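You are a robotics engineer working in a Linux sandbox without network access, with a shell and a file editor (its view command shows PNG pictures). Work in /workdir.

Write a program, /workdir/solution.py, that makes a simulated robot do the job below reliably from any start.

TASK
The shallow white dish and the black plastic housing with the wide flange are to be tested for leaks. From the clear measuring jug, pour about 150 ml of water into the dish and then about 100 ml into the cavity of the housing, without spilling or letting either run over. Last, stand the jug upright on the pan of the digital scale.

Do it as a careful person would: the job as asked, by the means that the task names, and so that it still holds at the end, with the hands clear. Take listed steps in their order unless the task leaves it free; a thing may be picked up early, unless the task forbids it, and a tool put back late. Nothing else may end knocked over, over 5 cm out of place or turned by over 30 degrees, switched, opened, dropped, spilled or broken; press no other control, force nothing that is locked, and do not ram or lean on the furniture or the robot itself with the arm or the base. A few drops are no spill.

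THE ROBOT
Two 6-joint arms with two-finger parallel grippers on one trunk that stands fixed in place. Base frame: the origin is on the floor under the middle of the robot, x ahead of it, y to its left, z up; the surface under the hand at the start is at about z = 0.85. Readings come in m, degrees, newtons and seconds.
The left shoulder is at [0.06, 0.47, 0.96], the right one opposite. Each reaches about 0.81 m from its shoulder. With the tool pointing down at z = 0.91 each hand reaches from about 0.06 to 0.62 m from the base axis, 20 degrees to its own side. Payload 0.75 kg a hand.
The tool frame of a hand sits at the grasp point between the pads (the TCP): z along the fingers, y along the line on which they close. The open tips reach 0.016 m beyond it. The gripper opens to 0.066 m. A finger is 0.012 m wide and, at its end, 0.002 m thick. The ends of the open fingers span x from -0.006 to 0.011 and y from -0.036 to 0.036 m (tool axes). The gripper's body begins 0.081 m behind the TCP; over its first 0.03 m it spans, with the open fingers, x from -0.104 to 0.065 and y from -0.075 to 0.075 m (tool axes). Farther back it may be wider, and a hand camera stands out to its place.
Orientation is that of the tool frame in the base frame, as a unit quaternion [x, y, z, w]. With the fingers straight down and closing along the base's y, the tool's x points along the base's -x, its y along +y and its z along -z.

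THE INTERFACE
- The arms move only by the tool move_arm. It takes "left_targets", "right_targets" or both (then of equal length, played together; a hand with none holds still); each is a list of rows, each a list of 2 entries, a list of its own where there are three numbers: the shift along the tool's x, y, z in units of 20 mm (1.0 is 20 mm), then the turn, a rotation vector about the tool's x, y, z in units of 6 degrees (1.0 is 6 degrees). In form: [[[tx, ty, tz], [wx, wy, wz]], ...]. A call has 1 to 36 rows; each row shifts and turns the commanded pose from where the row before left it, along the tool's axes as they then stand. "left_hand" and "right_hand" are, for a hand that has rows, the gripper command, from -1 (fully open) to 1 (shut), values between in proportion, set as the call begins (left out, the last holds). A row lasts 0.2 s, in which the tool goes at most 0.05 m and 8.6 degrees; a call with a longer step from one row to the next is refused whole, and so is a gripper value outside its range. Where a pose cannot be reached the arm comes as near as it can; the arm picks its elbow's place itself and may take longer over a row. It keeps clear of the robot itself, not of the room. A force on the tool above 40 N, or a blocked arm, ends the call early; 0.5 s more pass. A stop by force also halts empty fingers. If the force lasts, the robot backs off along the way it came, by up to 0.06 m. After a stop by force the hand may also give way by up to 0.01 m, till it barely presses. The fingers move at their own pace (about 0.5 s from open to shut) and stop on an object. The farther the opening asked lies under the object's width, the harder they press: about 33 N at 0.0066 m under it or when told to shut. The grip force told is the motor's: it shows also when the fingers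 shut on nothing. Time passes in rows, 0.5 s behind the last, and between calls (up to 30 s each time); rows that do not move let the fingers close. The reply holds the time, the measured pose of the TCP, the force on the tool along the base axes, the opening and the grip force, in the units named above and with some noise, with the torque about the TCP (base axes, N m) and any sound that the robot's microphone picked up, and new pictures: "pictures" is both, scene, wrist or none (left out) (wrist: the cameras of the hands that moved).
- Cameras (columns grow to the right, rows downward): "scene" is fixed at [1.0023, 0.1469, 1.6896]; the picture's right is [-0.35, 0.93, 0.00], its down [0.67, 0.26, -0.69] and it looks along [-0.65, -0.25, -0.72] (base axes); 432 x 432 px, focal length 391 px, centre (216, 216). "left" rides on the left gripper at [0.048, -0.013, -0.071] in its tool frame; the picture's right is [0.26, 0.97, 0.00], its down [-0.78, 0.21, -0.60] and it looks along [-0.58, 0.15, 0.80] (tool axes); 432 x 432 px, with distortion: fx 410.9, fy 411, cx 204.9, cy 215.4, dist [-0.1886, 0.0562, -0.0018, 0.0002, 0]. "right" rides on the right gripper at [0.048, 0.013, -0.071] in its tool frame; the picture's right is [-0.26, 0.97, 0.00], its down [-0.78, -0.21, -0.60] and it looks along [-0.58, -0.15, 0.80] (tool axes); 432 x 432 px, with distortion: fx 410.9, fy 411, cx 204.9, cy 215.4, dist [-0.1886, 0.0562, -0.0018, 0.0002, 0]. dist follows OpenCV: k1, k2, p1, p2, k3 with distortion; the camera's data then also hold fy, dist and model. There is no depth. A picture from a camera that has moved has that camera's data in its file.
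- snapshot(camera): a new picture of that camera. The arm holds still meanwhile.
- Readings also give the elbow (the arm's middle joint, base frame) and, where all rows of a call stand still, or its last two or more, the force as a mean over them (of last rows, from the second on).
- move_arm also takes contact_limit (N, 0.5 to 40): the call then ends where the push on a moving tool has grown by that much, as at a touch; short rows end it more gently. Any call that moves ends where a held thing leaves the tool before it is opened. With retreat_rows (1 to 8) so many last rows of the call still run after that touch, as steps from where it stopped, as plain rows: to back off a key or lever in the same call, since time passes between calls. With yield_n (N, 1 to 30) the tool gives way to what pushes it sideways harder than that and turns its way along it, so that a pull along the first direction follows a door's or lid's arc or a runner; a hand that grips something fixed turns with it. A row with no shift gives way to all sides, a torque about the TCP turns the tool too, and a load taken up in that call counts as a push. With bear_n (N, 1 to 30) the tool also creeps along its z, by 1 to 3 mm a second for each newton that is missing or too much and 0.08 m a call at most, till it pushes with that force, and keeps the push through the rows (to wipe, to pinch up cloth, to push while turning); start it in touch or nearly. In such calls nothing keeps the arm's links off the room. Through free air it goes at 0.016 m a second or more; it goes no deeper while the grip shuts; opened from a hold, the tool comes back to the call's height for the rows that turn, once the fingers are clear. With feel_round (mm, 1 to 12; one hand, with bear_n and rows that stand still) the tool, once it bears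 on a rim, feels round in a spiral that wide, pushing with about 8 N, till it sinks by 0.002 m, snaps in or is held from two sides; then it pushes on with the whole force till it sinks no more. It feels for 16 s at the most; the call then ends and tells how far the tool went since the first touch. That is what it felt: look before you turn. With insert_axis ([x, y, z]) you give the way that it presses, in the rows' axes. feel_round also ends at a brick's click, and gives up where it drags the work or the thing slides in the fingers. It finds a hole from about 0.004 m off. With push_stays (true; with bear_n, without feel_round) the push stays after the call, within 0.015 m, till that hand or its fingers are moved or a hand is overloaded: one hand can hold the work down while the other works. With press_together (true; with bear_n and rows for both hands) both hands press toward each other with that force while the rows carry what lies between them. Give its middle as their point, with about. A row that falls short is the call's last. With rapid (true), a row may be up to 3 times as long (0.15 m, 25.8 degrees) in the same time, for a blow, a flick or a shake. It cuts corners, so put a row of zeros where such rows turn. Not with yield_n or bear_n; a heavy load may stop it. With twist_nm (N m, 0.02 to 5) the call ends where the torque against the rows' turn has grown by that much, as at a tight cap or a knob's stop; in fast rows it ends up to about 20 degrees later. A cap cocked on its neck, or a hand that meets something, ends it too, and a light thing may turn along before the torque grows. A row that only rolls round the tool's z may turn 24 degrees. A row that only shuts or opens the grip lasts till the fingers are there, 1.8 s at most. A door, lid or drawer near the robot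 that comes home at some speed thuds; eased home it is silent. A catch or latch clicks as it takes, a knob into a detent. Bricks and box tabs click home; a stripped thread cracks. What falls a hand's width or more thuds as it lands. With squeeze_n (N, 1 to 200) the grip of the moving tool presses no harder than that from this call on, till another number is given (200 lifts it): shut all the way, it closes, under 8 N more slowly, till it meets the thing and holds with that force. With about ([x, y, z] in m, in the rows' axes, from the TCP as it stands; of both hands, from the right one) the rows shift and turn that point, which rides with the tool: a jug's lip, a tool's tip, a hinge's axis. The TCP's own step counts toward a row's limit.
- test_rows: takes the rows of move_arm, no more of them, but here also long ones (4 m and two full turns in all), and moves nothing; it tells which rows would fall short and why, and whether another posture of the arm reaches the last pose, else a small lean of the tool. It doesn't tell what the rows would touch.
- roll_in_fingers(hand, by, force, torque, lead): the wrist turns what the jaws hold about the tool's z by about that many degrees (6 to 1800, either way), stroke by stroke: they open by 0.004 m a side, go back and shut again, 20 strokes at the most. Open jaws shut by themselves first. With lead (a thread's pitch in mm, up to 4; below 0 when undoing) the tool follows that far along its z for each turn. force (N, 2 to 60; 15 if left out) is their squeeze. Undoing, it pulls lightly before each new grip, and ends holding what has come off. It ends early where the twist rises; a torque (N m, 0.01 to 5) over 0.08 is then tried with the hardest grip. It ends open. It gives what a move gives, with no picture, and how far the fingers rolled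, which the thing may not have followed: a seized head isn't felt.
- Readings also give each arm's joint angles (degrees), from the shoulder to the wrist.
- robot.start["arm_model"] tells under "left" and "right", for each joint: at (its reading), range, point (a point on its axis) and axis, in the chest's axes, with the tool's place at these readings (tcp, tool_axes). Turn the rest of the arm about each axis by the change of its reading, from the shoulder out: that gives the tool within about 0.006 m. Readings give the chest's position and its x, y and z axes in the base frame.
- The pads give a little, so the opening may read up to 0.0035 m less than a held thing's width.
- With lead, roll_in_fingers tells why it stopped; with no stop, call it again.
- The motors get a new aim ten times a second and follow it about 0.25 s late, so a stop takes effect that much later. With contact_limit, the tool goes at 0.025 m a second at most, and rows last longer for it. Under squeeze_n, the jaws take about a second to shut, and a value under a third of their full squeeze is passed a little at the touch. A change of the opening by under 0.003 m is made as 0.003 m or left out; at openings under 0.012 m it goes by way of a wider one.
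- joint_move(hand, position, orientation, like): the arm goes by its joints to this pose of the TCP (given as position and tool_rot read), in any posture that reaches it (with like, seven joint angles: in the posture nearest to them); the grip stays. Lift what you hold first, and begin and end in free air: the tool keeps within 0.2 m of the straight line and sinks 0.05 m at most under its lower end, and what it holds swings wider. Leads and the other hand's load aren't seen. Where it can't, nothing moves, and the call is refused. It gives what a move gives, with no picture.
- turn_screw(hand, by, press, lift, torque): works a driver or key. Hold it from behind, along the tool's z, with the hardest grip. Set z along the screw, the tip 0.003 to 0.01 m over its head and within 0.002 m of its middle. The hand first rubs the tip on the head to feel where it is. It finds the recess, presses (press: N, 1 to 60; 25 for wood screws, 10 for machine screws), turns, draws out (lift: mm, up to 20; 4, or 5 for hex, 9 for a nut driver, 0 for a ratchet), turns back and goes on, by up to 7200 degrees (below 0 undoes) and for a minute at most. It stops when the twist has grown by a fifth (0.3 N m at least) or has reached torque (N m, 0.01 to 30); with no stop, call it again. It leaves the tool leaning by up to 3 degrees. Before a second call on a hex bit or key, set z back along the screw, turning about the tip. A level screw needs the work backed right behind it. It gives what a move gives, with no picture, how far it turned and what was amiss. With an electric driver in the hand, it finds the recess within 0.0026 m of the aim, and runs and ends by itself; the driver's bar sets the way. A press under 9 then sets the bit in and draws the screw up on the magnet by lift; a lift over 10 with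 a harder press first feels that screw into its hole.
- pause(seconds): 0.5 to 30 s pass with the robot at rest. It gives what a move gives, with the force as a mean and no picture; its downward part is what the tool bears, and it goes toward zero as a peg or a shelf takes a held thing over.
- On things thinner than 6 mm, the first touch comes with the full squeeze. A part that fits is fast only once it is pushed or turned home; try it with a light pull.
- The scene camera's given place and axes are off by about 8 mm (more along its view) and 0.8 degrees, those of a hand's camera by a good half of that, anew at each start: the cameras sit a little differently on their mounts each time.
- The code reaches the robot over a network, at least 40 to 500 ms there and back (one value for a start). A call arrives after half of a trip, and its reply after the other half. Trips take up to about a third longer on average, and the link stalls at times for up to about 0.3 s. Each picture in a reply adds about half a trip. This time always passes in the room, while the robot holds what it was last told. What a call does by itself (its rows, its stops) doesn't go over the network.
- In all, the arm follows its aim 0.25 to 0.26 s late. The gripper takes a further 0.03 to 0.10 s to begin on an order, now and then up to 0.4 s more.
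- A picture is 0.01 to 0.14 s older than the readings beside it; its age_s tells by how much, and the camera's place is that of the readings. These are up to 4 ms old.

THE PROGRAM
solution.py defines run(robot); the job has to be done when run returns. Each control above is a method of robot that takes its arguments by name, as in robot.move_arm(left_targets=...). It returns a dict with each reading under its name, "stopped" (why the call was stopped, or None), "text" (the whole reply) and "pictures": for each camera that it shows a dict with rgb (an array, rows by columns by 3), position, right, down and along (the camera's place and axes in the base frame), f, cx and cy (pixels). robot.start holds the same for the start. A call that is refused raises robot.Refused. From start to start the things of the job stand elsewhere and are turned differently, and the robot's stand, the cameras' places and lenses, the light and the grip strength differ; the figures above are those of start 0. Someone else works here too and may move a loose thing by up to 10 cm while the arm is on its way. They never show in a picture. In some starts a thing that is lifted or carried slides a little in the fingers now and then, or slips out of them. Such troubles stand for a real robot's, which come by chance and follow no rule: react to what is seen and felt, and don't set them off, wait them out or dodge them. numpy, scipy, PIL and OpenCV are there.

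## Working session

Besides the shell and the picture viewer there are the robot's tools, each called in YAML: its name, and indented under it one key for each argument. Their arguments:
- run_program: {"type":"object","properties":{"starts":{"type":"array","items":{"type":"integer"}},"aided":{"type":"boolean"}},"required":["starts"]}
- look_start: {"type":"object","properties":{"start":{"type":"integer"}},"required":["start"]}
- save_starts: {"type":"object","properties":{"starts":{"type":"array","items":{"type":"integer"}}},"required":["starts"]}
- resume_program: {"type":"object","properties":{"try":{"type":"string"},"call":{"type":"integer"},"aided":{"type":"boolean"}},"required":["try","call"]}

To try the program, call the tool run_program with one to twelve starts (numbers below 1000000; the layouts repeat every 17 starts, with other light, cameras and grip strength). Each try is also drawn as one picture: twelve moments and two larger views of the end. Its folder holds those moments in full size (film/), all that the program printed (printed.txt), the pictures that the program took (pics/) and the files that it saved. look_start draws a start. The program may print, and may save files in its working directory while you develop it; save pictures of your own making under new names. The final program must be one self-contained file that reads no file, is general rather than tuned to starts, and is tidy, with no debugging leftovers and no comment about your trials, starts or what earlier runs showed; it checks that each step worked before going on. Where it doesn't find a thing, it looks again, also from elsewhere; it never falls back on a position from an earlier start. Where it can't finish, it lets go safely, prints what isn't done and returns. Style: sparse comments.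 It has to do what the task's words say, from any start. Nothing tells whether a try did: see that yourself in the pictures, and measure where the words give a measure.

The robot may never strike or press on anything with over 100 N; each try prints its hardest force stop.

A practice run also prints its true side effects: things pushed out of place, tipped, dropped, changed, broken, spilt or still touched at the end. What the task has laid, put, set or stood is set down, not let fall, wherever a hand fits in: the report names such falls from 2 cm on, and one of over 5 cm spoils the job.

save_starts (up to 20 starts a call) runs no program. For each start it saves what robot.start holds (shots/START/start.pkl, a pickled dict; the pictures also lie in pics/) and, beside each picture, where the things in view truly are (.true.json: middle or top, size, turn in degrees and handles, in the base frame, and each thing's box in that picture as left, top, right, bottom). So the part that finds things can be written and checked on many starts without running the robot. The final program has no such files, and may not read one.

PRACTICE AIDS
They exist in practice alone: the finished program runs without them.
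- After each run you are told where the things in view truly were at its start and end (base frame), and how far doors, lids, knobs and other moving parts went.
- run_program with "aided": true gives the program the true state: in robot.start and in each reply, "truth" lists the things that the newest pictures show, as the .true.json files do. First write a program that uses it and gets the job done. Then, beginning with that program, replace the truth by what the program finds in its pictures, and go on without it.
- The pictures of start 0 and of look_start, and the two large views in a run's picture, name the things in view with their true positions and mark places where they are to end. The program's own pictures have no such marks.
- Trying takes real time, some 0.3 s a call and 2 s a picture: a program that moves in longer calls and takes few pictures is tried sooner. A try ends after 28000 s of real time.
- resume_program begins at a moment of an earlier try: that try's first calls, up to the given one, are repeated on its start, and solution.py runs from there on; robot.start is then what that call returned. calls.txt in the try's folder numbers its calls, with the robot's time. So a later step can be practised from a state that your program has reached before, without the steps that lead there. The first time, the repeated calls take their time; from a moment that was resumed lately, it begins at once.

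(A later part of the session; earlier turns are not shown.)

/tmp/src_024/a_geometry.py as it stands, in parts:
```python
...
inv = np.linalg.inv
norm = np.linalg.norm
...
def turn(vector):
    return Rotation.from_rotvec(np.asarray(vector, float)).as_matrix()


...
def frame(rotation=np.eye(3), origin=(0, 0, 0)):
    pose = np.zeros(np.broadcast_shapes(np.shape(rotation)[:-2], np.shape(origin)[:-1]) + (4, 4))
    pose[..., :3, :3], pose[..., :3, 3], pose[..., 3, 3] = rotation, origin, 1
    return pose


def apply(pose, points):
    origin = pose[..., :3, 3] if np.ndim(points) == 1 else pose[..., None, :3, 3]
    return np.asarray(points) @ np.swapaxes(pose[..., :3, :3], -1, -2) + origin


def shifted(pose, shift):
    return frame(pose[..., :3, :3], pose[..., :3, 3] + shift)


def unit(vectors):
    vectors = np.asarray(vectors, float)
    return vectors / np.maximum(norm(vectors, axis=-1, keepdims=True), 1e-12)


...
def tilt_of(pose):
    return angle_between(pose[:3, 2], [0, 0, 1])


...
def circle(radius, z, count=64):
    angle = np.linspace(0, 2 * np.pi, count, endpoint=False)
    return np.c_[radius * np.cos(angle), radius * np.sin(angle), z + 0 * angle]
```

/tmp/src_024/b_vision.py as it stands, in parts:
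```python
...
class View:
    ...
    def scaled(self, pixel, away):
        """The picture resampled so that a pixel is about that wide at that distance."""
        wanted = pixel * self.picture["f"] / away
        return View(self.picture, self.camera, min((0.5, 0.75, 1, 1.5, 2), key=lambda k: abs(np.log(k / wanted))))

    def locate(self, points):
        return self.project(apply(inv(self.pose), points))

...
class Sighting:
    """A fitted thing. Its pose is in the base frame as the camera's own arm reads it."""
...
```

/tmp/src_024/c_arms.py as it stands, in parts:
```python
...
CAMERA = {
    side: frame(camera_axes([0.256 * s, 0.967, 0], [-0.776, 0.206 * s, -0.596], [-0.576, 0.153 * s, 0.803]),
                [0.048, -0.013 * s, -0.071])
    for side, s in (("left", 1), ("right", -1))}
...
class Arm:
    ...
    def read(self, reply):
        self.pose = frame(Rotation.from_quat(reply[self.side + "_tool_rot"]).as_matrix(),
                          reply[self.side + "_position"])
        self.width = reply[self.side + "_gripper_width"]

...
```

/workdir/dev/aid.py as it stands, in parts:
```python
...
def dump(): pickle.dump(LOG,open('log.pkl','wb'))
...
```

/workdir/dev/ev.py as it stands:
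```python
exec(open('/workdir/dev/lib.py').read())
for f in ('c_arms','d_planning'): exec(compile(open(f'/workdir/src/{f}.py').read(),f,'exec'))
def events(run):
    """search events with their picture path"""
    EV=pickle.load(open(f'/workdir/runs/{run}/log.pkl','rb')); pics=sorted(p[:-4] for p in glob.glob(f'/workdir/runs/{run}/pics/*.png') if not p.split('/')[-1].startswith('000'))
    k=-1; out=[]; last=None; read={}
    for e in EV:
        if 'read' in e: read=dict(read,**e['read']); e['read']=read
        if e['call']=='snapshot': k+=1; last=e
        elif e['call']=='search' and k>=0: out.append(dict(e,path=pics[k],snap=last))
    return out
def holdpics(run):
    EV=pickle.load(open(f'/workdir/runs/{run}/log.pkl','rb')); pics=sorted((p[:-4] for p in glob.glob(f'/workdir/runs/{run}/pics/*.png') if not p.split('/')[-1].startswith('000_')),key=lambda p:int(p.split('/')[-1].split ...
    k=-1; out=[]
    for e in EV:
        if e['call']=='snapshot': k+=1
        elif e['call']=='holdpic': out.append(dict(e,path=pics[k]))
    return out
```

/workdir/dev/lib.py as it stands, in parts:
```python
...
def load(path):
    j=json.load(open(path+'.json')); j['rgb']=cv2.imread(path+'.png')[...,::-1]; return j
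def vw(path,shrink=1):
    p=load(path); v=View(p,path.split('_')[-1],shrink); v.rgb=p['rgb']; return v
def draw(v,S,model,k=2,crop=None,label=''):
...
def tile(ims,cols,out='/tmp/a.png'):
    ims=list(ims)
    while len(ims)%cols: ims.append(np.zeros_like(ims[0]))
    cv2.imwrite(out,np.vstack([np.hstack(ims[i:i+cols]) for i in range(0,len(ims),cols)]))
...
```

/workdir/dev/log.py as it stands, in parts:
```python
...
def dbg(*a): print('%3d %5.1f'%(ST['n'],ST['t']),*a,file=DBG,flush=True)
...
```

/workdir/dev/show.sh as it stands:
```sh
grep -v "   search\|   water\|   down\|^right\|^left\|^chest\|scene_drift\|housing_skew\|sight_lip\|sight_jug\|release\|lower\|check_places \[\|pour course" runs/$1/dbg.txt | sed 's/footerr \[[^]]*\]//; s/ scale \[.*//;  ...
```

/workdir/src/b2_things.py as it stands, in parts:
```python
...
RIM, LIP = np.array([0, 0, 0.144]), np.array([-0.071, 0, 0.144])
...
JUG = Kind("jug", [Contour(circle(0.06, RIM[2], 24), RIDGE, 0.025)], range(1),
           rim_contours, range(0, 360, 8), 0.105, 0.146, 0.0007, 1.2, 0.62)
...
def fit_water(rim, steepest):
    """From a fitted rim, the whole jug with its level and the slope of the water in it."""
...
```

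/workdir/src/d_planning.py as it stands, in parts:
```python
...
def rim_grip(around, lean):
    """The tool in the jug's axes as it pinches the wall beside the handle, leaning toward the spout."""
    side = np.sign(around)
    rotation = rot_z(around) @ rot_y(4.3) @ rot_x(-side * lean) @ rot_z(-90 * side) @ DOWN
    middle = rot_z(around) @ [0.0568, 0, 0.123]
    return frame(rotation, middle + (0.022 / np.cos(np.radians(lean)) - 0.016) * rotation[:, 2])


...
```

```bash
cd /workdir && cat > dev/moved.py <<'EOF'
import pickle,sys,numpy as np
for run in sys.argv[1:]:
    EV=pickle.load(open(run+'/log.pkl','rb')); last={}
    for e in EV:
        T=e.get('truth')
        if not T or 'read' not in e: continue
        T=T['things'] if isinstance(T,dict) else T
        for t in T:
            if t['name'] in('weighing dish','plastic housing','digital scale'):
                v=np.r_[np.array(t['centre'])*1000,t['yaw']]
                if t['name'] in last and np.abs(v-last[t['name']][1]).max()>1.5: print(run[-11:],t['name'],'calls',last[t['name']][0],e['n'],'t %.0f'%e['t'],np.round(v-last[t['name']][1]))
                last[t['name']]=(e['n'],v)
EOF
python dev/moved.py runs/025_*; sh dev/show.sh 025_start73 | head -40
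```

```text
025_start72 plastic housing calls 230 231 t 366 [-1.  0.  0. -3.]
025_start73 weighing dish calls 18 19 t 49 [  9. -29.   0.  14.]
025_start73 weighing dish calls 20 21 t 51 [ 0. -3.  0. -2.]
025_start73 digital scale calls 18 23 t 60 [10. -2.  0.  2.]
025_start74 weighing dish calls 27 28 t 72 [-11.  10.   0.  -4.]
025_start74 plastic housing calls 172 173 t 353 [-4.  4.  0. 20.]
 0 0.0 survey [('jug', array([11.8, 13.6])), ('scale', array([18.9, 12.3])), ('dish', array([14. , 8.2])), ('housing', array([24.9, 10.7]))]
 10 23.2 pick ('right', -35, 24) rt 2.8 w 0.0032 tt 6 liperr [ -3.5 3.3 -37.5] 
 18 41.5 measure V=312.6 rt 5.4 w 0.0034 tt 5 liperr [ -3.8 4.9 -28.3] grip [-0.8 -1.3 -0. ] [-2.4 -4.6 1.5]
 18 41.5 plan course 130 off [0. 0.] merit 0.69 onset 58.9 goal 67.1 lag -5.0
 20 48.9 check_places FAILED the dish has been moved
 24 60.1 find ('dish', array([ 2.4, -17.3]))
 31 75.8 measure FAILED the water level could not be read
 35 85.5 find ('dish', array([ 2.4, -17.3]))
 43 102.1 measure FAILED the water level could not be read
 47 111.4 find ('dish', array([ 2.4, -17.3]))
 55 128.0 measure V=316.4 rt 17.6 w 0.0028 tt 18 liperr [-11.6 5.4 -24.8] grip [-1.3 -2.1 -0. ] [-15.7 7.6 3.1]
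 73 167.2 pick ('right', -35, 24) rt 2.7 w 0.0048 tt 3 liperr [ 6.7 -2.9 2.2] 
 83 195.1 measure V=305.2 rt 3.1 w 0.0048 tt 2 liperr [-11.9 1.2 9.4] grip [-1.5 -2.3 -0. ] [ 0. -2.9 2.9]
 83 195.1 plan course 120 off [0. 0.] merit 0.69 onset 59.3 goal 67.1 lag -5.0
 89 208.0 lookout 2064
 91 209.3 watch 52.81 0 2064 0.010 
 93 210.6 watch 53.35 0 2066 0.009 
 95 212.0 watch 53.84 0 2072 0.010 
 97 213.4 watch 54.16 0 2075 0.007 
 99 214.8 watch 54.70 0 2066 0.008 
101 216.1 watch 55.23 0 2069 0.006 
103 217.5 watch 55.57 0 2105 0.008 
105 218.8 watch 56.49 0 2084 0.008 
107 220.2 watch 56.76 0 2129 0.008 
109 221.6 watch 57.16 0 2108 0.008 
111 222.9 watch 58.00 0 2148 0.010 
113 224.4 watch 58.23 0 2144 0.006 
115 225.8 watch 58.73 0 2147 0.010 
117 227.2 watch 59.24 0 2147 0.009 
119 228.8 watch 60.24 0 2151 0.010 
121 230.2 WATER 60.33 9 2163 0.046 rt 60.3 w 0.0040 tt 59 
124 239.8 TOP rt 69.0 w 0.0038 tt 67 liperr [-10. 2.7 -2.3] mouth [-4.8 -7.8] lipz 88
132 259.5 measure V=168.1 rt 1.7 w 0.0038 tt 2 liperr [-12.7 4.6 -10.3] grip [ -5.5 -2.6 -14.1] [ 1.4 -1.9 2.7]
151 301.3 pick ('left', 35, 0) rt 1.3 w 0.0028 tt 6 liperr [ 3.6 -6.5 -18.1] 
159 319.7 measure V=164.1 rt 8.9 w 0.0028 tt 10 liperr [ 8.6 -4.2 0.9] grip [-2.2 3. -0. ] [-5.5 -6.3 -4. ]
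159 319.7 plan course 250 off [0. 0.] merit 0.76 onset 67.0 goal 75.6 lag -5.0
169 337.5 lip_error [ 14. -12. 18.] true [ 9.2 -6.5 17.3]
177 350.4 lip_error [ 12. -10. 16.] true [ 7.3 -5.7 16.2]
181 359.3 lookout 2018
183 360.6 watch 60.75 0 2018 0.091 
```

```bash
cd /workdir && sh dev/show.sh 025_start74 | grep -v "watch" | head -50
```

```text
 0 0.0 survey [('jug', array([ -9.8, -11.3])), ('scale', array([-6.7, -9.7])), ('dish', array([-7. , -9.7])), ('housing', array([-4., -8.]))]
 9 20.7 pick ('right', -57, 35) rt 2.7 w 0.0067 tt 1 liperr [-26.4 -5.7 0.2] 
 17 39.4 measure V=309.3 rt 2.6 w 0.0067 tt 1 liperr [ -1.9 -19.4 3.3] grip [-6.9 -4.9 -0. ] [-0.9 -1.5 8.6]
 17 39.4 plan course 140 off [0. 0.] merit 0.75 onset 59.1 goal 67.3 lag -5.0
 22 52.0 lookout None
 25 62.1 TOP rt 62.3 w 0.0067 tt 61 liperr [ 3.2 -15.7 -7.7] mouth [11. 1.5] lipz 98
 34 82.3 measure V=276.4 rt 0.8 w 0.0067 tt 1 liperr [ -1.2 -18.2 5.3] grip [-5.4 -5.7 -0.6] [-0.8 -2.2 8.3]
 34 82.3 plan course 140 off [0. 0.] merit 0.75 onset 60.6 goal 67.3 lag 1.6
 36 89.9 check_places FAILED the dish has been moved
 40 101.5 find ('dish', array([1. , 9.4]))
 47 117.5 measure V=278.9 rt 2.5 w 0.0062 tt 3 liperr [ -2.8 -20.8 0.6] grip [-6.9 -4.5 0.4] [ 0.8 -4.3 8.4]
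 47 117.5 plan course 160 off [0. 0.] merit 0.79 onset 60.5 goal 67.3 lag -5.0
 55 140.4 TOP rt 62.4 w 0.0059 tt 61 liperr [ 3.8 -12.8 -2.5] mouth [9.2 1.9] lipz 118
 64 160.5 measure V=269.1 rt 0.8 w 0.0059 tt 2 liperr [ -1.6 -18.4 4.3] grip [-6.5 -5.9 -1.5] [ 1.7 -4.4 8.5]
 64 160.5 plan course 160 off [0. 0.] merit 0.79 onset 61.0 goal 67.3 lag 1.4
 70 180.9 TOP rt 68.6 w 0.0057 tt 67 liperr [ 2.8 -23.9 -3.8] mouth [16.9 -8.6] lipz 89
 79 201.1 measure V=170.3 rt 1.0 w 0.0056 tt 2 liperr [ -0.6 -18.3 4.8] grip [-6.8 -5.9 -2.2] [ 2.3 -4.9 8.7]
 99 244.5 pick ('left', 35, 0) rt 0.5 w 0.0029 tt 2 liperr [-3.3 -4.2 9.5] 
107 263.1 measure V=168.5 rt 0.4 w 0.0029 tt 2 liperr [-2.9 -1.4 13.1] grip [ 1.4 -2.1 0. ] [-0.2 0.1 2.6]
107 263.1 plan course 230 off [0. 0.] merit 0.39 onset 66.7 goal 75.1 lag -5.0
117 280.1 lip_error [ -6. -14. 10.] true [-3.4 -9.2 4.3]
125 292.5 lip_error [ -2. -10. 6.] true [ -3.1 -10.4 5.5]
130 302.2 lookout 2764
166 328.1 WATER 69.26 364 2771 1.636 rt 69.3 w 0.0029 tt 67 
170 341.3 TOP rt 78.1 w 0.0028 tt 76 liperr [-14.3 -5.8 0.7] mouth [11.4 4.5] lipz 115
179 362.9 measure V=73.0 rt 3.9 w 0.0025 tt 4 liperr [-5.1 -1.7 13.7] grip [1.2 0.5 5.7] [3.4 1. 1.1]
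200 408.6 pick ('right', -35, 0) rt 1.6 w 0.0029 tt 5 liperr [ 5.1 -9.8 7.2] 
214 432.5 on_pan True
```

```bash
cd /workdir && cat > dev/trace.py <<'EOF'
exec(open('/workdir/dev/ev.py').read())
run,a,b=sys.argv[1],int(sys.argv[2]),int(sys.argv[3])
EV=pickle.load(open(f'runs/{run}/log.pkl','rb')); read={}
np.set_printoptions(precision=3)
for e in EV:
    if 'read' not in e: continue
    read.update(e['read'])
    if a<=e['n']<=b:
        T=e['truth']; T=T['things'] if isinstance(T,dict) else T
        j=[t for t in T if t['name']=='measuring jug']
        s=e['hold'][0] if e['hold'] else 'left'; o='left' if s=='right' else 'right'
        print(e['n'],'%.1f'%e['t'],e['call'][:4],s,np.array(read[s+'_position']),'w %.4f'%read[s+'_gripper_width'],'F',np.array(read[s+'_force']).round(),o,np.array(read[o+'_position']),'jug',(j[0]['centre'],j[0].get('tilt'),j[0]['foot_top_z']) if j else '')
EOF
python dev/trace.py 025_start73 8 25; grep -n "^ *1[7-9]\|^ *2[0-4] " runs/025_start73/calls.txt | cut -c1-150 | head; echo; python dev/trace.py 025_start74 24 30;  python dev/trace.py 025_start74 169 175; python dev/trace.py 025_start72 227 233
```

```text
8 18.7 move left [0.27  0.424 1.146] w 0.0660 F [ 7. -2.  5.] right [ 0.339 -0.367  0.965] jug ([0.364, -0.319, 0.922], 0, [0.85, 0.995])
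9 20.7 move left [0.27  0.424 1.146] w 0.0660 F [ 5. -2.  3.] right [ 0.339 -0.366  0.965] jug ([0.359, -0.325, 0.925], 4, [0.845, 1.004])
10 23.2 move right [ 0.336 -0.368  1.014] w 0.0032 F [ -0.   1. -15.] left [0.27  0.424 1.146] jug ([0.355, -0.334, 0.935], 6, [0.852, 1.017])
11 27.8 move right [ 0.112 -0.06   0.989] w 0.0034 F [  3. -17.  -9.] left [0.27  0.424 1.146] jug ([0.116, -0.02, 0.911], 5, [0.829, 0.992])
12 29.0 move right [ 0.111 -0.056  0.994] w 0.0034 F [  3. -18. -10.] left [0.27  0.424 1.147] jug ([0.115, -0.015, 0.916], 5, [0.835, 0.996])
13 32.8 move right [ 0.111 -0.055  0.994] w 0.0034 F [  1. -11.  -6.] left [0.117 0.172 1.07 ] jug ([0.115, -0.014, 0.916], 5, [0.836, 0.996])
14 32.8 snap right [ 0.111 -0.055  0.994] w 0.0034 F [  1. -11.  -6.] left [0.117 0.172 1.07 ] jug ([0.115, -0.014, 0.916], 5, [0.836, 0.996])
15 36.6 move right [ 0.11  -0.054  0.994] w 0.0034 F [ 0. -9. -6.] left [0.196 0.148 1.066] jug ([0.114, -0.013, 0.916], 5, [0.836, 0.997])
16 36.6 snap right [ 0.11  -0.054  0.994] w 0.0034 F [ 0. -9. -6.] left [0.196 0.148 1.066] jug ([0.114, -0.013, 0.916], 5, [0.836, 0.997])
17 41.5 move right [ 0.11  -0.054  0.994] w 0.0034 F [ 1. -6. -5.] left [0.029 0.144 1.062] jug ([0.114, -0.013, 0.916], 5, [0.836, 0.997])
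18 41.5 snap right [ 0.11  -0.054  0.994] w 0.0034 F [ 1. -6. -5.] left [0.029 0.144 1.062] jug ([0.114, -0.013, 0.916], 5, [0.836, 0.997])
19 48.9 move right [ 0.608 -0.234  1.048] w 0.0032 F [-17. -10.  -2.] left [0.029 0.145 1.061] jug ([0.617, -0.232, 0.961], 30, [0.845, 1.076])
20 48.9 snap right [ 0.608 -0.234  1.048] w 0.0032 F [-17. -10.  -2.] left [0.029 0.145 1.061] jug ([0.617, -0.232, 0.961], 30, [0.845, 1.076])
21 51.3 move right [ 0.589 -0.247  1.063] w 0.0032 F [21. 14. -3.] left [0.029 0.145 1.061] jug ([0.596, -0.249, 0.975], 33, [0.857, 1.093])
22 54.7 move right [ 0.588 -0.247  1.063] w 0.0032 F [16. 14. -5.] left [0.271 0.424 1.145] jug ([0.595, -0.249, 0.975], 33, [0.857, 1.094])
23 60.1 move right [ 0.123 -0.059  0.996] w 0.0034 F [1. 0. 1.] left [0.27  0.424 1.146] jug ([0.088, -0.012, 0.93], 25, [0.82, 1.039])
24 60.1 snap right [ 0.123 -0.059  0.996] w 0.0034 F [1. 0. 1.] left [0.27  0.424 1.146] jug ([0.087, -0.011, 0.93], 25, [0.82, 1.039])
25 64.5 move right [ 0.122 -0.058  0.995] w 0.0032 F [ 0. -0. -0.] left [0.113 0.17  1.07 ] jug ([0.087, -0.011, 0.928], 25, [0.819, 1.037])
17:17 41.5 s move_arm
18:18 41.8 s snapshot
19:19 48.9 s move_arm
20:20 49.1 s snapshot
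21:21 51.3 s move_arm
22:22 54.7 s move_arm
23:23 60.1 s move_arm
24:24 60.4 s snapshot
170:170 344.1 s move_arm
171:171 345.7 s move_arm

24 59.0 move right [ 0.593 -0.175  1.031] w 0.0067 F [3. 2. 1.] left [0.03  0.143 1.056] jug ([0.646, -0.18, 0.989], 60, [0.876, 1.101])
25 62.1 move right [ 0.592 -0.175  1.03 ] w 0.0067 F [-0. -2.  2.] left [0.03  0.143 1.056] jug ([0.646, -0.18, 0.988], 61, [0.875, 1.1])
26 64.8 move right [ 0.601 -0.182  1.01 ] w 0.0067 F [ -0.   2. -13.] left [0.03  0.143 1.056] jug ([0.646, -0.18, 0.961], 47, [0.845, 1.076])
27 67.0 move right [ 0.602 -0.182  1.012] w 0.0067 F [  2.   3. -13.] left [0.113 0.168 1.056] jug ([0.646, -0.18, 0.962], 47, [0.847, 1.078])
28 72.5 move right [ 0.107 -0.062  0.988] w 0.0066 F [  4. -17.  -7.] left [0.114 0.168 1.058] jug ([0.126, -0.032, 0.945], 2, [0.869, 1.02])
29 73.6 move right [ 0.105 -0.056  0.99 ] w 0.0067 F [  1. -14.  -7.] left [0.114 0.168 1.058] jug ([0.124, -0.025, 0.948], 1, [0.874, 1.022])
30 73.6 snap right [ 0.105 -0.056  0.99 ] w 0.0067 F [  1. -14.  -7.] left [0.114 0.168 1.058] jug ([0.124, -0.025, 0.948], 1, [0.874, 1.022])
169 338.1 move left [0.382 0.196 1.075] w 0.0028 F [ 2. -2.  3.] right [ 0.258 -0.059  1.157] jug ([0.419, 0.199, 1.031], 75, [0.926, 1.135])
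170 341.3 move left [0.382 0.196 1.074] w 0.0028 F [0. 0. 1.] right [ 0.258 -0.059  1.157] jug ([0.419, 0.199, 1.03], 76, [0.926, 1.134])
171 344.7 move left [0.404 0.22  1.066] w 0.0028 F [-0. -2. -9.] right [ 0.258 -0.059  1.157] jug ([0.429, 0.211, 1.014], 56, [0.902, 1.126])
172 347.1 move left [0.405 0.22  1.067] w 0.0028 F [ 1. -3. -7.] right [ 0.116 -0.169  1.062] jug ([0.43, 0.211, 1.015], 56, [0.902, 1.128])
173 353.0 move left [0.11  0.058 0.987] w 0.0025 F [-3. 13. -4.] right [ 0.115 -0.169  1.061] jug ([0.111, 0.012, 0.943], 4, [0.865, 1.02])
174 354.2 move left [0.111 0.055 0.988] w 0.0025 F [-1.  3. -4.] right [ 0.115 -0.17   1.061] jug ([0.112, 0.009, 0.944], 4, [0.864, 1.024])
175 354.2 snap left [0.111 0.055 0.988] w 0.0025 F [-1.  3. -4.] right [ 0.115 -0.17   1.061] jug ([0.112, 0.009, 0.944], 4, [0.864, 1.024])
227 352.0 move left [0.422 0.295 1.064] w 0.0037 F [-4.  8. -2.] right [0.289 0.065 1.163] jug ([0.465, 0.313, 1.016], 67, [0.902, 1.129])
228 352.0 snap left [0.422 0.295 1.064] w 0.0037 F [-4.  8. -2.] right [0.289 0.065 1.163] jug ([0.465, 0.313, 1.016], 67, [0.902, 1.129])
229 359.5 move left [0.417 0.283 1.063] w 0.0037 F [-8. 13. -4.] right [0.289 0.065 1.163] jug ([0.463, 0.307, 1.019], 75, [0.91, 1.127])
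230 362.7 move left [0.418 0.283 1.063] w 0.0037 F [-7. 10. -4.] right [0.289 0.066 1.163] jug ([0.463, 0.306, 1.019], 75, [0.911, 1.128])
231 366.2 move left [0.431 0.312 1.059] w 0.0037 F [ 5. -7. -6.] right [0.289 0.066 1.163] jug ([0.47, 0.319, 1.005], 54, [0.886, 1.123])
232 371.6 move left [0.431 0.312 1.06 ] w 0.0037 F [ 6. -6. -5.] right [ 0.116 -0.167  1.062] jug ([0.47, 0.319, 1.006], 54, [0.887, 1.124])
233 377.5 move left [0.102 0.059 0.99 ] w 0.0035 F [-2. 15. -5.] right [ 0.115 -0.168  1.061] jug ([0.112, 0.011, 0.944], 6, [0.861, 1.027])
```

```bash
cd /workdir && cat > /tmp/back.py <<'EOF'
exec(open('/workdir/dev/ev.py').read())
def pose_of(r,s): return frame(Rotation.from_quat(r[s+'_tool_rot']).as_matrix(),r[s+'_position'])
R=[]
for run in sorted(glob.glob('runs/018_*')+glob.glob('runs/024_*')+glob.glob('runs/025_*')):
    EV=[e for e in pickle.load(open(run+'/log.pkl','rb')) if 'read' in e]; read={}
    for e in EV: read.update(e['read']); e['r']=dict(read)
    tops=[int(l.split()[0]) for l in open(run+'/dbg.txt') if ' TOP ' in l]
    N={e['n']:e for e in EV}
    for n in tops:
        s=N[n]['hold'][0]; g=N[n]['grip']
        if n+1 not in N: continue
        b=N[n+1]; jb=pose_of(b['r'],s)@inv(g); ja=b['aim'][s]@inv(g)
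        # hover pose: last call before with the least tilt
        k=n
        while k>1 and tilt_of(N[k-1]['aim'][s]@inv(g))<=tilt_of(N[k]['aim'][s]@inv(g))+1e-6 and tilt_of(N[k]['aim'][s]@inv(g))>tilt_of(ja)+0.3: k-=1
        h=N[k]; jh=pose_of(h['r'],s)@inv(g)
        lo=lambda j: apply(j,circle(0.05,0,32))[:,2].min()
        d=(apply(jb,LIP)-apply(jh,LIP))*1000
        R.append(((lo(jb)-lo(jh))*1000,tilt_of(jb)-tilt_of(jh),*d))
        print(run[5:],n,s[0],'tilt %.0f'%tilt_of(jh),'dlow %.0f dtilt %.1f dlip'%R[-1][:2],d.round()) if R[-1][0]<-17 else 0
R=np.array(R); print(len(R),np.percentile(R,[0,10,50,90,100],axis=0).round(1))
EOF
python /tmp/back.py; for r in runs/*/; do python - <<EOF
import pickle,os
p='$r/log.pkl'
if os.path.exists(p):
    n=sum(e['call']=='holdpic' for e in pickle.load(open(p,'rb')))
    if n: print('$r',n,end='; ')
EOF
done; ls /tmp/*.py dev
```

```text
018_start41 81 r tilt 50 dlow -23 dtilt 0.6 dlip [  3.  -1. -24.]
018_start44 57 r tilt 49 dlow -26 dtilt 0.7 dlip [  2.  -3. -27.]
018_start44 74 r tilt 56 dlow -22 dtilt 1.2 dlip [  3.  -2. -25.]
018_start44 89 r tilt 64 dlow -23 dtilt 1.5 dlip [ -0.  -2. -26.]
018_start45 283 l tilt 58 dlow -19 dtilt 1.4 dlip [  1.   2. -23.]
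018_start48 33 r tilt 48 dlow -23 dtilt 2.3 dlip [  2.   0. -28.]
018_start48 50 r tilt 56 dlow -19 dtilt 0.5 dlip [  1.   0. -20.]
018_start48 190 l tilt 72 dlow -18 dtilt 0.5 dlip [ -2.   4. -19.]
024_start51 45 r tilt 50 dlow -24 dtilt 0.4 dlip [  1.   1. -25.]
024_start53 41 r tilt 49 dlow -21 dtilt -1.1 dlip [  0.  -2. -19.]
024_start53 216 l tilt 56 dlow -20 dtilt 0.7 dlip [  0.   0. -22.]
024_start60 59 r tilt 50 dlow -25 dtilt 0.4 dlip [  1.   0. -25.]
024_start60 87 r tilt 53 dlow -20 dtilt -0.4 dlip [ -2.  -0. -19.]
024_start60 104 r tilt 58 dlow -27 dtilt -0.4 dlip [  1.  -1. -26.]
024_start60 120 r tilt 62 dlow -18 dtilt 0.6 dlip [  1.  -3. -19.]
024_start65 54 r tilt 50 dlow -22 dtilt 1.0 dlip [ -1.  -0. -24.]
024_start66 48 r tilt 49 dlow -17 dtilt -0.1 dlip [ -1.  -1. -17.]
025_start69 200 l tilt 57 dlow -18 dtilt 0.8 dlip [ -2.  -1. -20.]
025_start73 124 r tilt 49 dlow -17 dtilt 0.6 dlip [  1.  -1. -19.]
025_start74 25 r tilt 49 dlow -25 dtilt 0.3 dlip [ -2.  -1. -26.]
025_start74 70 r tilt 57 dlow -25 dtilt -0.2 dlip [  2.  -0. -25.]
025_start79 71 r tilt 52 dlow -19 dtilt 0.9 dlip [  4.   2. -21.]
87 [[-26.7  -1.1  -6.6  -4.  -27.8]
 [-22.4  -0.3  -3.4  -2.2 -24.4]
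 [-10.4   0.6  -0.7   0.3 -12.3]
 [ 14.9   1.6   1.7   2.6  12.4]
 [ 26.6   2.3   4.4   4.7  23. ]]
runs/014_start20/ 42; runs/014_start22/ 73; runs/014_start23/ 88; runs/014_start24/ 53; runs/014_start25/ 29; runs/014_start26/ 4; runs/014_start27/ 14; runs/014_start28/ 5; runs/014_start29/ 92; runs/014_start31/ 29; runs/014_start32/ 12; runs/014_start33/ 29; /tmp/back.py
/tmp/bp.py
/tmp/c2.py
/tmp/c3.py
/tmp/chart.py
/tmp/dd.py
/tmp/e1.py
/tmp/e2.py
/tmp/ed.py
/tmp/ed1.py
/tmp/f.py
/tmp/g1.py
/tmp/h.py
/tmp/h1.py
/tmp/h2.py
/tmp/j.py
/tmp/j2.py
/tmp/j3.py
/tmp/l.py
/tmp/m1.py
/tmp/m2.py
/tmp/o.py
/tmp/p.py
/tmp/p1.py
/tmp/p2.py
/tmp/q.py
/tmp/r.py
/tmp/r2.py
/tmp/rect.py
/tmp/s.py
/tmp/s1.py
/tmp/s2.py
/tmp/s3.py
/tmp/s4.py
/tmp/s5.py
/tmp/s6.py
/tmp/s7.py
/tmp/s8.py
/tmp/s9.py
/tmp/sil.py
/tmp/solution_014.py
/tmp/sz.py
/tmp/t.py
/tmp/tab.py
/tmp/tq.py
/tmp/tq2.py
/tmp/tq3.py
/tmp/tq4.py
/tmp/tq5.py
/tmp/tq6.py
/tmp/tv.py
/tmp/v.py
/tmp/v1.py
/tmp/v2.py
/tmp/v3.py
/tmp/w.py
/tmp/w1.py
/tmp/x.py
/tmp/y2.py
/tmp/y3.py
/tmp/yaw.py
/tmp/z.py

dev:
aid.py
allposts.py
base.py
build.sh
calj.pkl
calj.py
calj2.pkl
calj2.py
cam.py
dry.sh
e1.py
e2.py
e3.py
e4.py
e5.py
e6.py
esc.py
ev.py
fake.py
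joint.py
lcd.py
lcd2.py
lib.py
lipv.py
log.py
mont.py
moved.py
pairs.py
show.sh
stream.py
sub.py
tilted.py
trace.py
weigh.pyTraceback (most recent call last):
  File "<stdin>", line 4, in <module>
  File "<stdin>", line 4, in <genexpr>
TypeError: tuple indices must be integers or slices, not str
Traceback (most recent call last):
  File "<stdin>", line 4, in <module>
  File "<stdin>", line 4, in <genexpr>
TypeError: tuple indices must be integers or slices, not str
Traceback (most recent call last):
  File "<stdin>", line 4, in <module>
  File "<stdin>", line 4, in <genexpr>
TypeError: tuple indices must be integers or slices, not str
Traceback (most recent call last):
  File "<stdin>", line 4, in <module>
  File "<stdin>", line 4, in <genexpr>
TypeError: tuple indices must be integers or slices, not str
Traceback (most recent call last):
  File "<stdin>", line 4, in <module>
  File "<stdin>", line 4, in <genexpr>
KeyError: 'call'
Traceback (most recent call last):
  File "<stdin>", line 4, in <module>
  File "<stdin>", line 4, in <genexpr>
KeyError: 'call'
Traceback (most recent call last):
  File "<stdin>", line 4, in <module>
  File "<stdin>", line 4, in <genexpr>
KeyError: 'call'
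```

```bash
cd /workdir && head -c 1500 /tmp/h1.py; echo ....; head -c 1200 /tmp/h2.py; cat > /tmp/hp.py <<'EOF'
exec(open('/workdir/dev/ev.py').read())
ims=[];seen=set()
for run in ('014_start22','014_start23','014_start24','014_start29','014_start31'):
    H=holdpics(run)
    for a,b in zip(H,H[1:]):
        if a['by']=='pick' and b['by']=='pick' and (a['hold'] not in seen):
            seen.add(a['hold'])
            for e in (a,b):
                v=vw(e['path']); f=Sighting(v,e['pose']@inv(e['grip']),np.array([]),None,0)
                ims.append(cv2.resize(draw(v,f,rim_contours,k=1,label='%s %s'%(run[9:],e['hold'])),(360,360)))
tile(ims[:12],4); print(len(ims))
EOF
python /tmp/hp.py
```

```text
exec(open('/workdir/dev/ev.py').read())
H=holdpics(sys.argv[1]); ims=[]
for e in H[int(sys.argv[2]):int(sys.argv[3])]:
    v=vw(e['path']); im=draw(v,None,None,1,label='%d %s %s'%(e['n'],e['by'],e['hold']))
    C=inv(v.pose)@e['pose']@inv(e['grip'])
    for L in (RIM_LINE,ring(FLOOR_RADIUS,FLOOR)):
        p=apply(C,L)
        for uv,z in zip(v.project(p),p[:,2]):
            if z>0.01 and np.abs(uv).max()<2000: cv2.circle(im,tuple(int(c) for c in uv),2,(0,0,255),-1)
    ims.append(im)
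tile(ims,4)
....
exec(open('/workdir/dev/ev.py').read())
ims=[]; seen=set()
for s in (20,22,23,24,25,26,28,29,31,33):
    H=holdpics('014_start%d'%s)
    for i,e in enumerate(H):
        if e['by']=='pour' and e['hold'] not in seen:
            seen.add(e['hold']); k=i-1
            while H[k]['by']!='carry' or tilt_of(H[k]['pose']@inv(H[k]['grip']))>20: k-=1
            for x in (H[k],e):
                v=vw(x['path']); ims.append(draw(v,None,None,1,label='%d: %d %s %s'%(s,x['n'],x['by'],x['hold'])))
print(len(ims)); tile(ims[:16],4)
14
```

View /tmp/a.png

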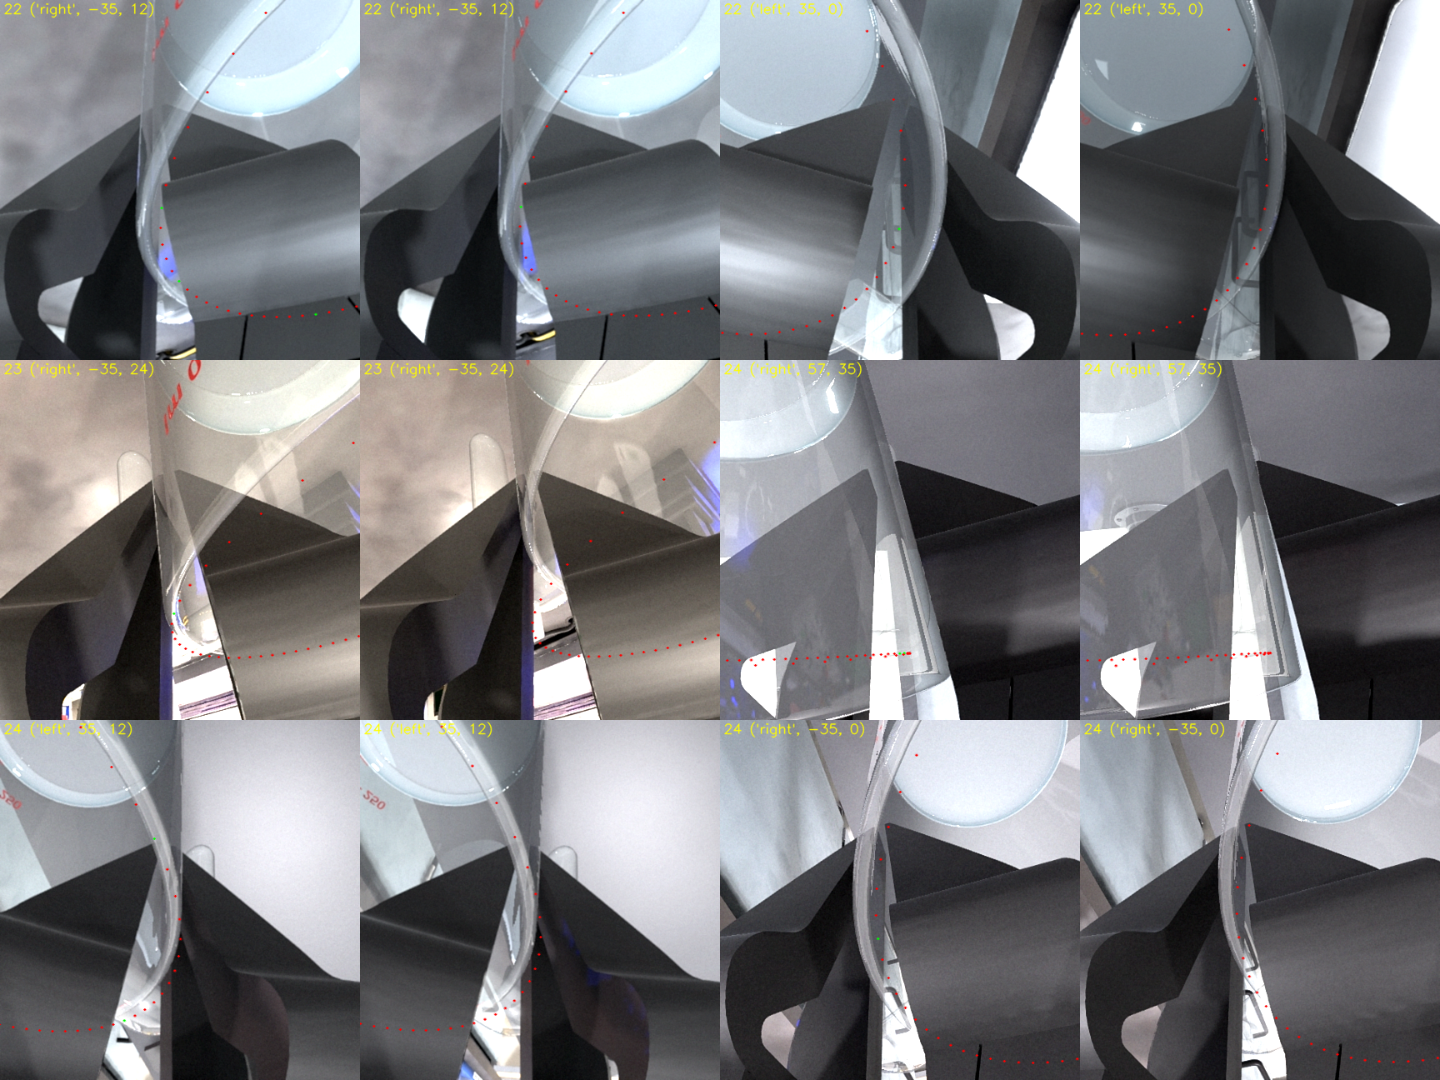

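```bash
cd /workdir && cat > /tmp/abs.py <<'EOF'
exec(open('/workdir/dev/ev.py').read())
from scipy.optimize import least_squares
def pose_of(r,s): return frame(Rotation.from_quat(r[s+'_tool_rot']).as_matrix(),r[s+'_position'])
def true_jug(T,J,tcp,g):
    T=T['things'] if isinstance(T,dict) else T; t=[x for x in T if x['name']=='measuring jug']
    if not t: return None
    t=t[0]; c=np.array(t['centre']); h=np.array(t['handles'][0])
    def pose(x): return frame(turn(x[:3])@J[:3,:3],J[:3,3]+x[3:])
    def res(x):
        P=pose(x); return np.r_[(apply(P,[0.015,0,0.072])-c)/0.0004,(apply(P,[0.095,0,0.080])-h)/0.0004,(tilt_of(P)-t['tilt'])/0.4,x[:3]/0.1]
    return pose(least_squares(res,np.zeros(6)).x)
out=[]
for run in sorted(glob.glob('runs/018_*')+glob.glob('runs/024_*')+glob.glob('runs/025_*'))[int(sys.argv[1])::2]:
    run=run[5:]
    for e in events(run):
        if e['kind']=='jug' and tuple(e['half'])==(0.04,0.04,0.035):
            s=e['snap']; hold=s['hold']
            if not np.allclose(s['grip'],rim_grip(*hold[1:])): continue
            v=vw(e['path']); away=norm(apply(e['guess'],[0,0,JUG.top])-v.pose[:3,3]); v=v.scaled(JUG.pixel,away)
            f=fit_water(Sighting(v,e['pose'],np.array([]),None,0),16)
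            tool=pose_of(s['read'],hold[0]); J=tool@inv(s['grip'])
            out.append(dict(run=run,n=e['n'],hold=hold,tool=tool,J=J,true=true_jug(s['truth'],J,0,0),pose=f.pose,shape=f.shape,sup=f.support,cam=v.pose,camera=v.camera,path=e['path']))
pickle.dump(out,open('/tmp/abs%s.pkl'%sys.argv[1],'wb'))
EOF
(python /tmp/abs.py 0 & python /tmp/abs.py 1; wait)
cat > /tmp/abs2.py <<'EOF'
exec(open('/workdir/dev/ev.py').read())
from itertools import groupby
S=pickle.load(open('/tmp/abs0.pkl','rb'))+pickle.load(open('/tmp/abs1.pkl','rb'))
S=[s for s in S if s['sup'].mean()>0.66 and s['sup'].min()>0.4 and s['true'] is not None]
G=[];
for s in S:
    if G and G[-1][-1]['run']==s['run'] and s['n']-G[-1][-1]['n']<7: G[-1].append(s)
    else: G.append([s])
R=[]
for g in G:
    E=[]
    for s in g:
        nrm=s['pose'][:3,:3]@unit([-s['shape'][1],-s['shape'][2],1])
        hand=(s['cam']@inv(CAMERA[s['camera']]))[:3,3]
        P=frame(turn(np.cross(nrm,[0,0,1])),hand)@shifted(s['pose'],-hand)
        p=rim_grip(*s['hold'][1:])[:3,3]
        E.append([(apply(P,p)-apply(s['true'],p))[2]*1000,(apply(s['true'],p)-s['tool'][:3,3])[2]*1000,(apply(P,p)-s['tool'][:3,3])[2]*1000])
    E=np.array(E); R.append(E.mean(0)); print(g[0]['run'][4:],g[0]['n'],g[0]['hold'],'obs-true',E[:,0].round(),'true-read %.0f obs-read %.0f'%tuple(E.mean(0)[1:])) if abs(R[-1][1])>12 or abs(R[-1][2])>12 else 0
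R=np.array(R); print(len(R),np.percentile(R,[0,5,25,50,75,95,100],axis=0).round(1))
EOF
python /tmp/abs2.py
```

```text
start37 13 ('right', 35, 12) obs-true [12. 15.] true-read 7 obs-read 21
start43 14 ('right', -35, 24) obs-true [19. 18.] true-read 5 obs-read 23
start51 13 ('right', 57, 35) obs-true [3. 4. 2.] true-read 9 obs-read 12
start60 47 ('right', -57, 35) obs-true [-3. -1. -2.] true-read 30 obs-read 28
start60 154 ('left', 35, 0) obs-true [ 8.  8. 12.] true-read 4 obs-read 13
start65 112 ('left', 35, 12) obs-true [ 3.  6. 12.] true-read -13 obs-read -7
start69 13 ('right', -35, 12) obs-true [22. 18. 20.] true-read -2 obs-read 18
start73 14 ('right', -35, 24) obs-true [28. 31. 18.] true-read -34 obs-read -9
start73 79 ('right', -35, 24) obs-true [28.] true-read 3 obs-read 31
start76 103 ('left', 35, 0) obs-true [ 8.  9. 11.] true-read 5 obs-read 15
start80 93 ('left', 35, 0) obs-true [6. 7.] true-read 8 obs-read 15
start84 17 ('right', 35, 12) obs-true [ 9.  9. 10.] true-read 11 obs-read 21
start39 16 ('right', 35, 12) obs-true [16. 19.  8.] true-read -34 obs-read -20
start39 69 ('right', -35, 12) obs-true [19. 12. 13.] true-read 4 obs-read 18
start44 16 ('right', 35, 24) obs-true [12. 12.] true-read 17 obs-read 29
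start44 45 ('right', -35, 24) obs-true [15. 22. 20.] true-read -3 obs-read 15
start53 135 ('left', 35, 0) obs-true [17. 15. 13.] true-read -3 obs-read 12
start58 160 ('right', -57, 35) obs-true [-14. -14. -15.] true-read 12 obs-read -2
start61 20 ('right', 57, 35) obs-true [19. 20.] true-read 11 obs-read 30
start66 100 ('left', 35, 0) obs-true [ 9. 10. 11.] true-read 3 obs-read 13
start74 103 ('left', 35, 0) obs-true [ 9.  6. 15.] true-read 6 obs-read 16
start81 85 ('left', 35, 0) obs-true [14. 10.] true-read 4 obs-read 16
62 [[-14.3 -34.3 -19.6]
 [ -5.8 -11.5  -6.8]
 [  0.5  -1.8   2. ]
 [  5.8   2.9   6.6]
 [ 11.7   5.5  12.9]
 [ 19.2  11.5  27.3]
 [ 27.6  29.5  30.9]]
```

```bash
cd /workdir && cat > /tmp/abs3.py <<'EOF'
exec(open('/workdir/dev/ev.py').read())
S=pickle.load(open('/tmp/abs0.pkl','rb'))+pickle.load(open('/tmp/abs1.pkl','rb'))
S=[s for s in S if s['sup'].mean()>0.66 and s['sup'].min()>0.4 and s['true'] is not None]
want=[('025_start73',14),('025_start73',16),('025_start73',79),('018_start39',16),('018_start39',69),('024_start60',47),('024_start61',20),('025_start76',103),('024_start65',112),('025_start84',17),('025_start74',13),('025_start72',17)]
ims=[]
for r,n in want:
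    c=[s for s in S if s['run']==r]; s=min(c,key=lambda s:abs(s['n']-n)); v=vw(s['path'])
    g=rim_grip(*s['hold'][1:]); tip=apply(s['pose']@g,[0,0,0.016]); uv=v.locate(tip)
    im=draw(v,None,None,2); cv2.circle(im,tuple(int(2*c) for c in uv),4,(0,0,255),-1)
    c=(2*uv).astype(int).clip(190,864-190); im=im[c[1]-190:c[1]+190,c[0]-190:c[0]+190].copy()
    cv2.putText(im,'%s %d %s'%(r[9:],s['n'],s['hold']),(4,16),0,0.55,(0,255,255),1); ims.append(im)
tile(ims,4)
EOF
python /tmp/abs3.py
```

```text
(no output)
```

View /tmp/a.png

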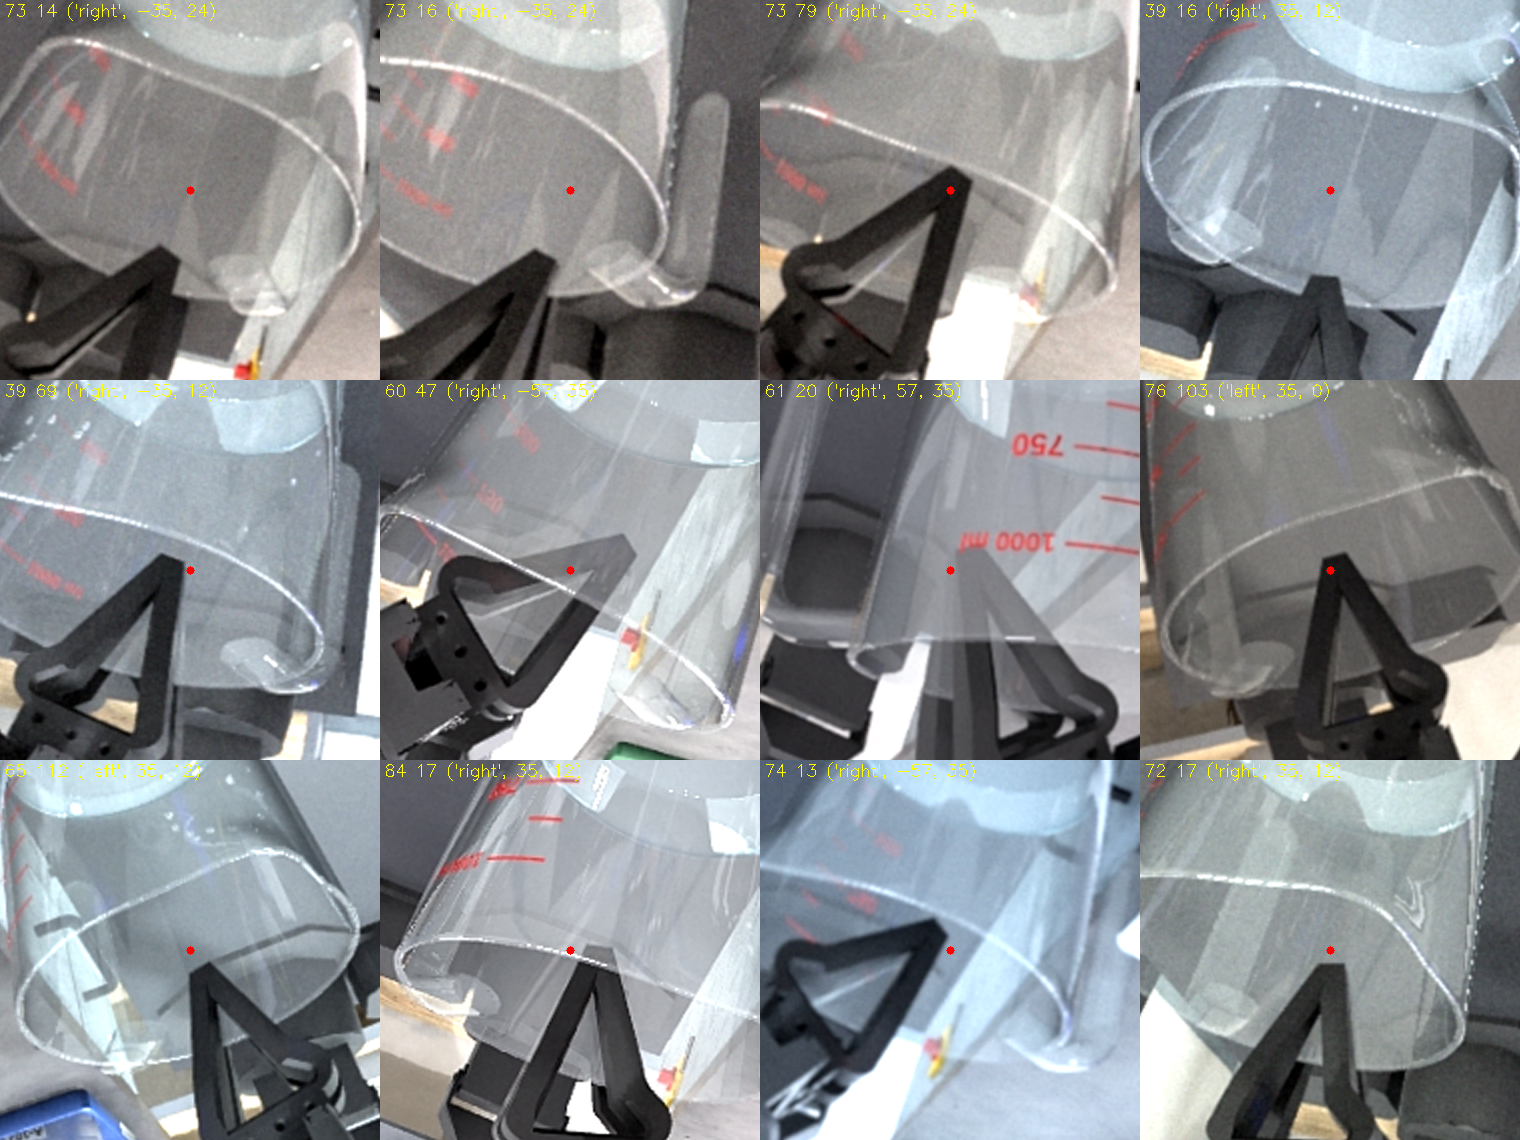

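```bash
cd /workdir && cat > /tmp/abs4.py <<'EOF'
exec(open('/workdir/dev/ev.py').read())
S=pickle.load(open('/tmp/abs0.pkl','rb'))+pickle.load(open('/tmp/abs1.pkl','rb'))
S=[s for s in S if s['sup'].mean()>0.66 and s['sup'].min()>0.4 and s['true'] is not None]
ims=[]; seen={}
for s in S:
    k=s['hold']
    if seen.get(k,0)>=2 or (k,s['run']) in seen: continue
    seen[k]=seen.get(k,0)+1; seen[k,s['run']]=1
    v=vw(s['path']); g=s['pose']@rim_grip(*s['hold'][1:])
    X,Z=np.meshgrid(np.arange(-60,60,0.5)/1000,np.arange(-70,50,0.5)/1000)
    uv=v.locate(apply(g,np.c_[X.ravel(),0*X.ravel(),Z.ravel()])).reshape(*X.shape,2).astype(np.float32)
    im=cv2.remap(draw(v,None,None,1),uv[...,0],uv[...,1],cv2.INTER_CUBIC)
    for a in range(0,240,20): im[a,::4]=im[::4,a]=(0,200,0)
    cv2.circle(im,(120,172),2,(0,0,255),-1)
    cv2.putText(im,'%s %s'%(s['run'][9:],s['hold']),(4,236),0,0.45,(0,255,255),1); ims.append(im)
tile(ims[:18],6); print(len(ims))
EOF
python /tmp/abs4.py
```

```text
21
```

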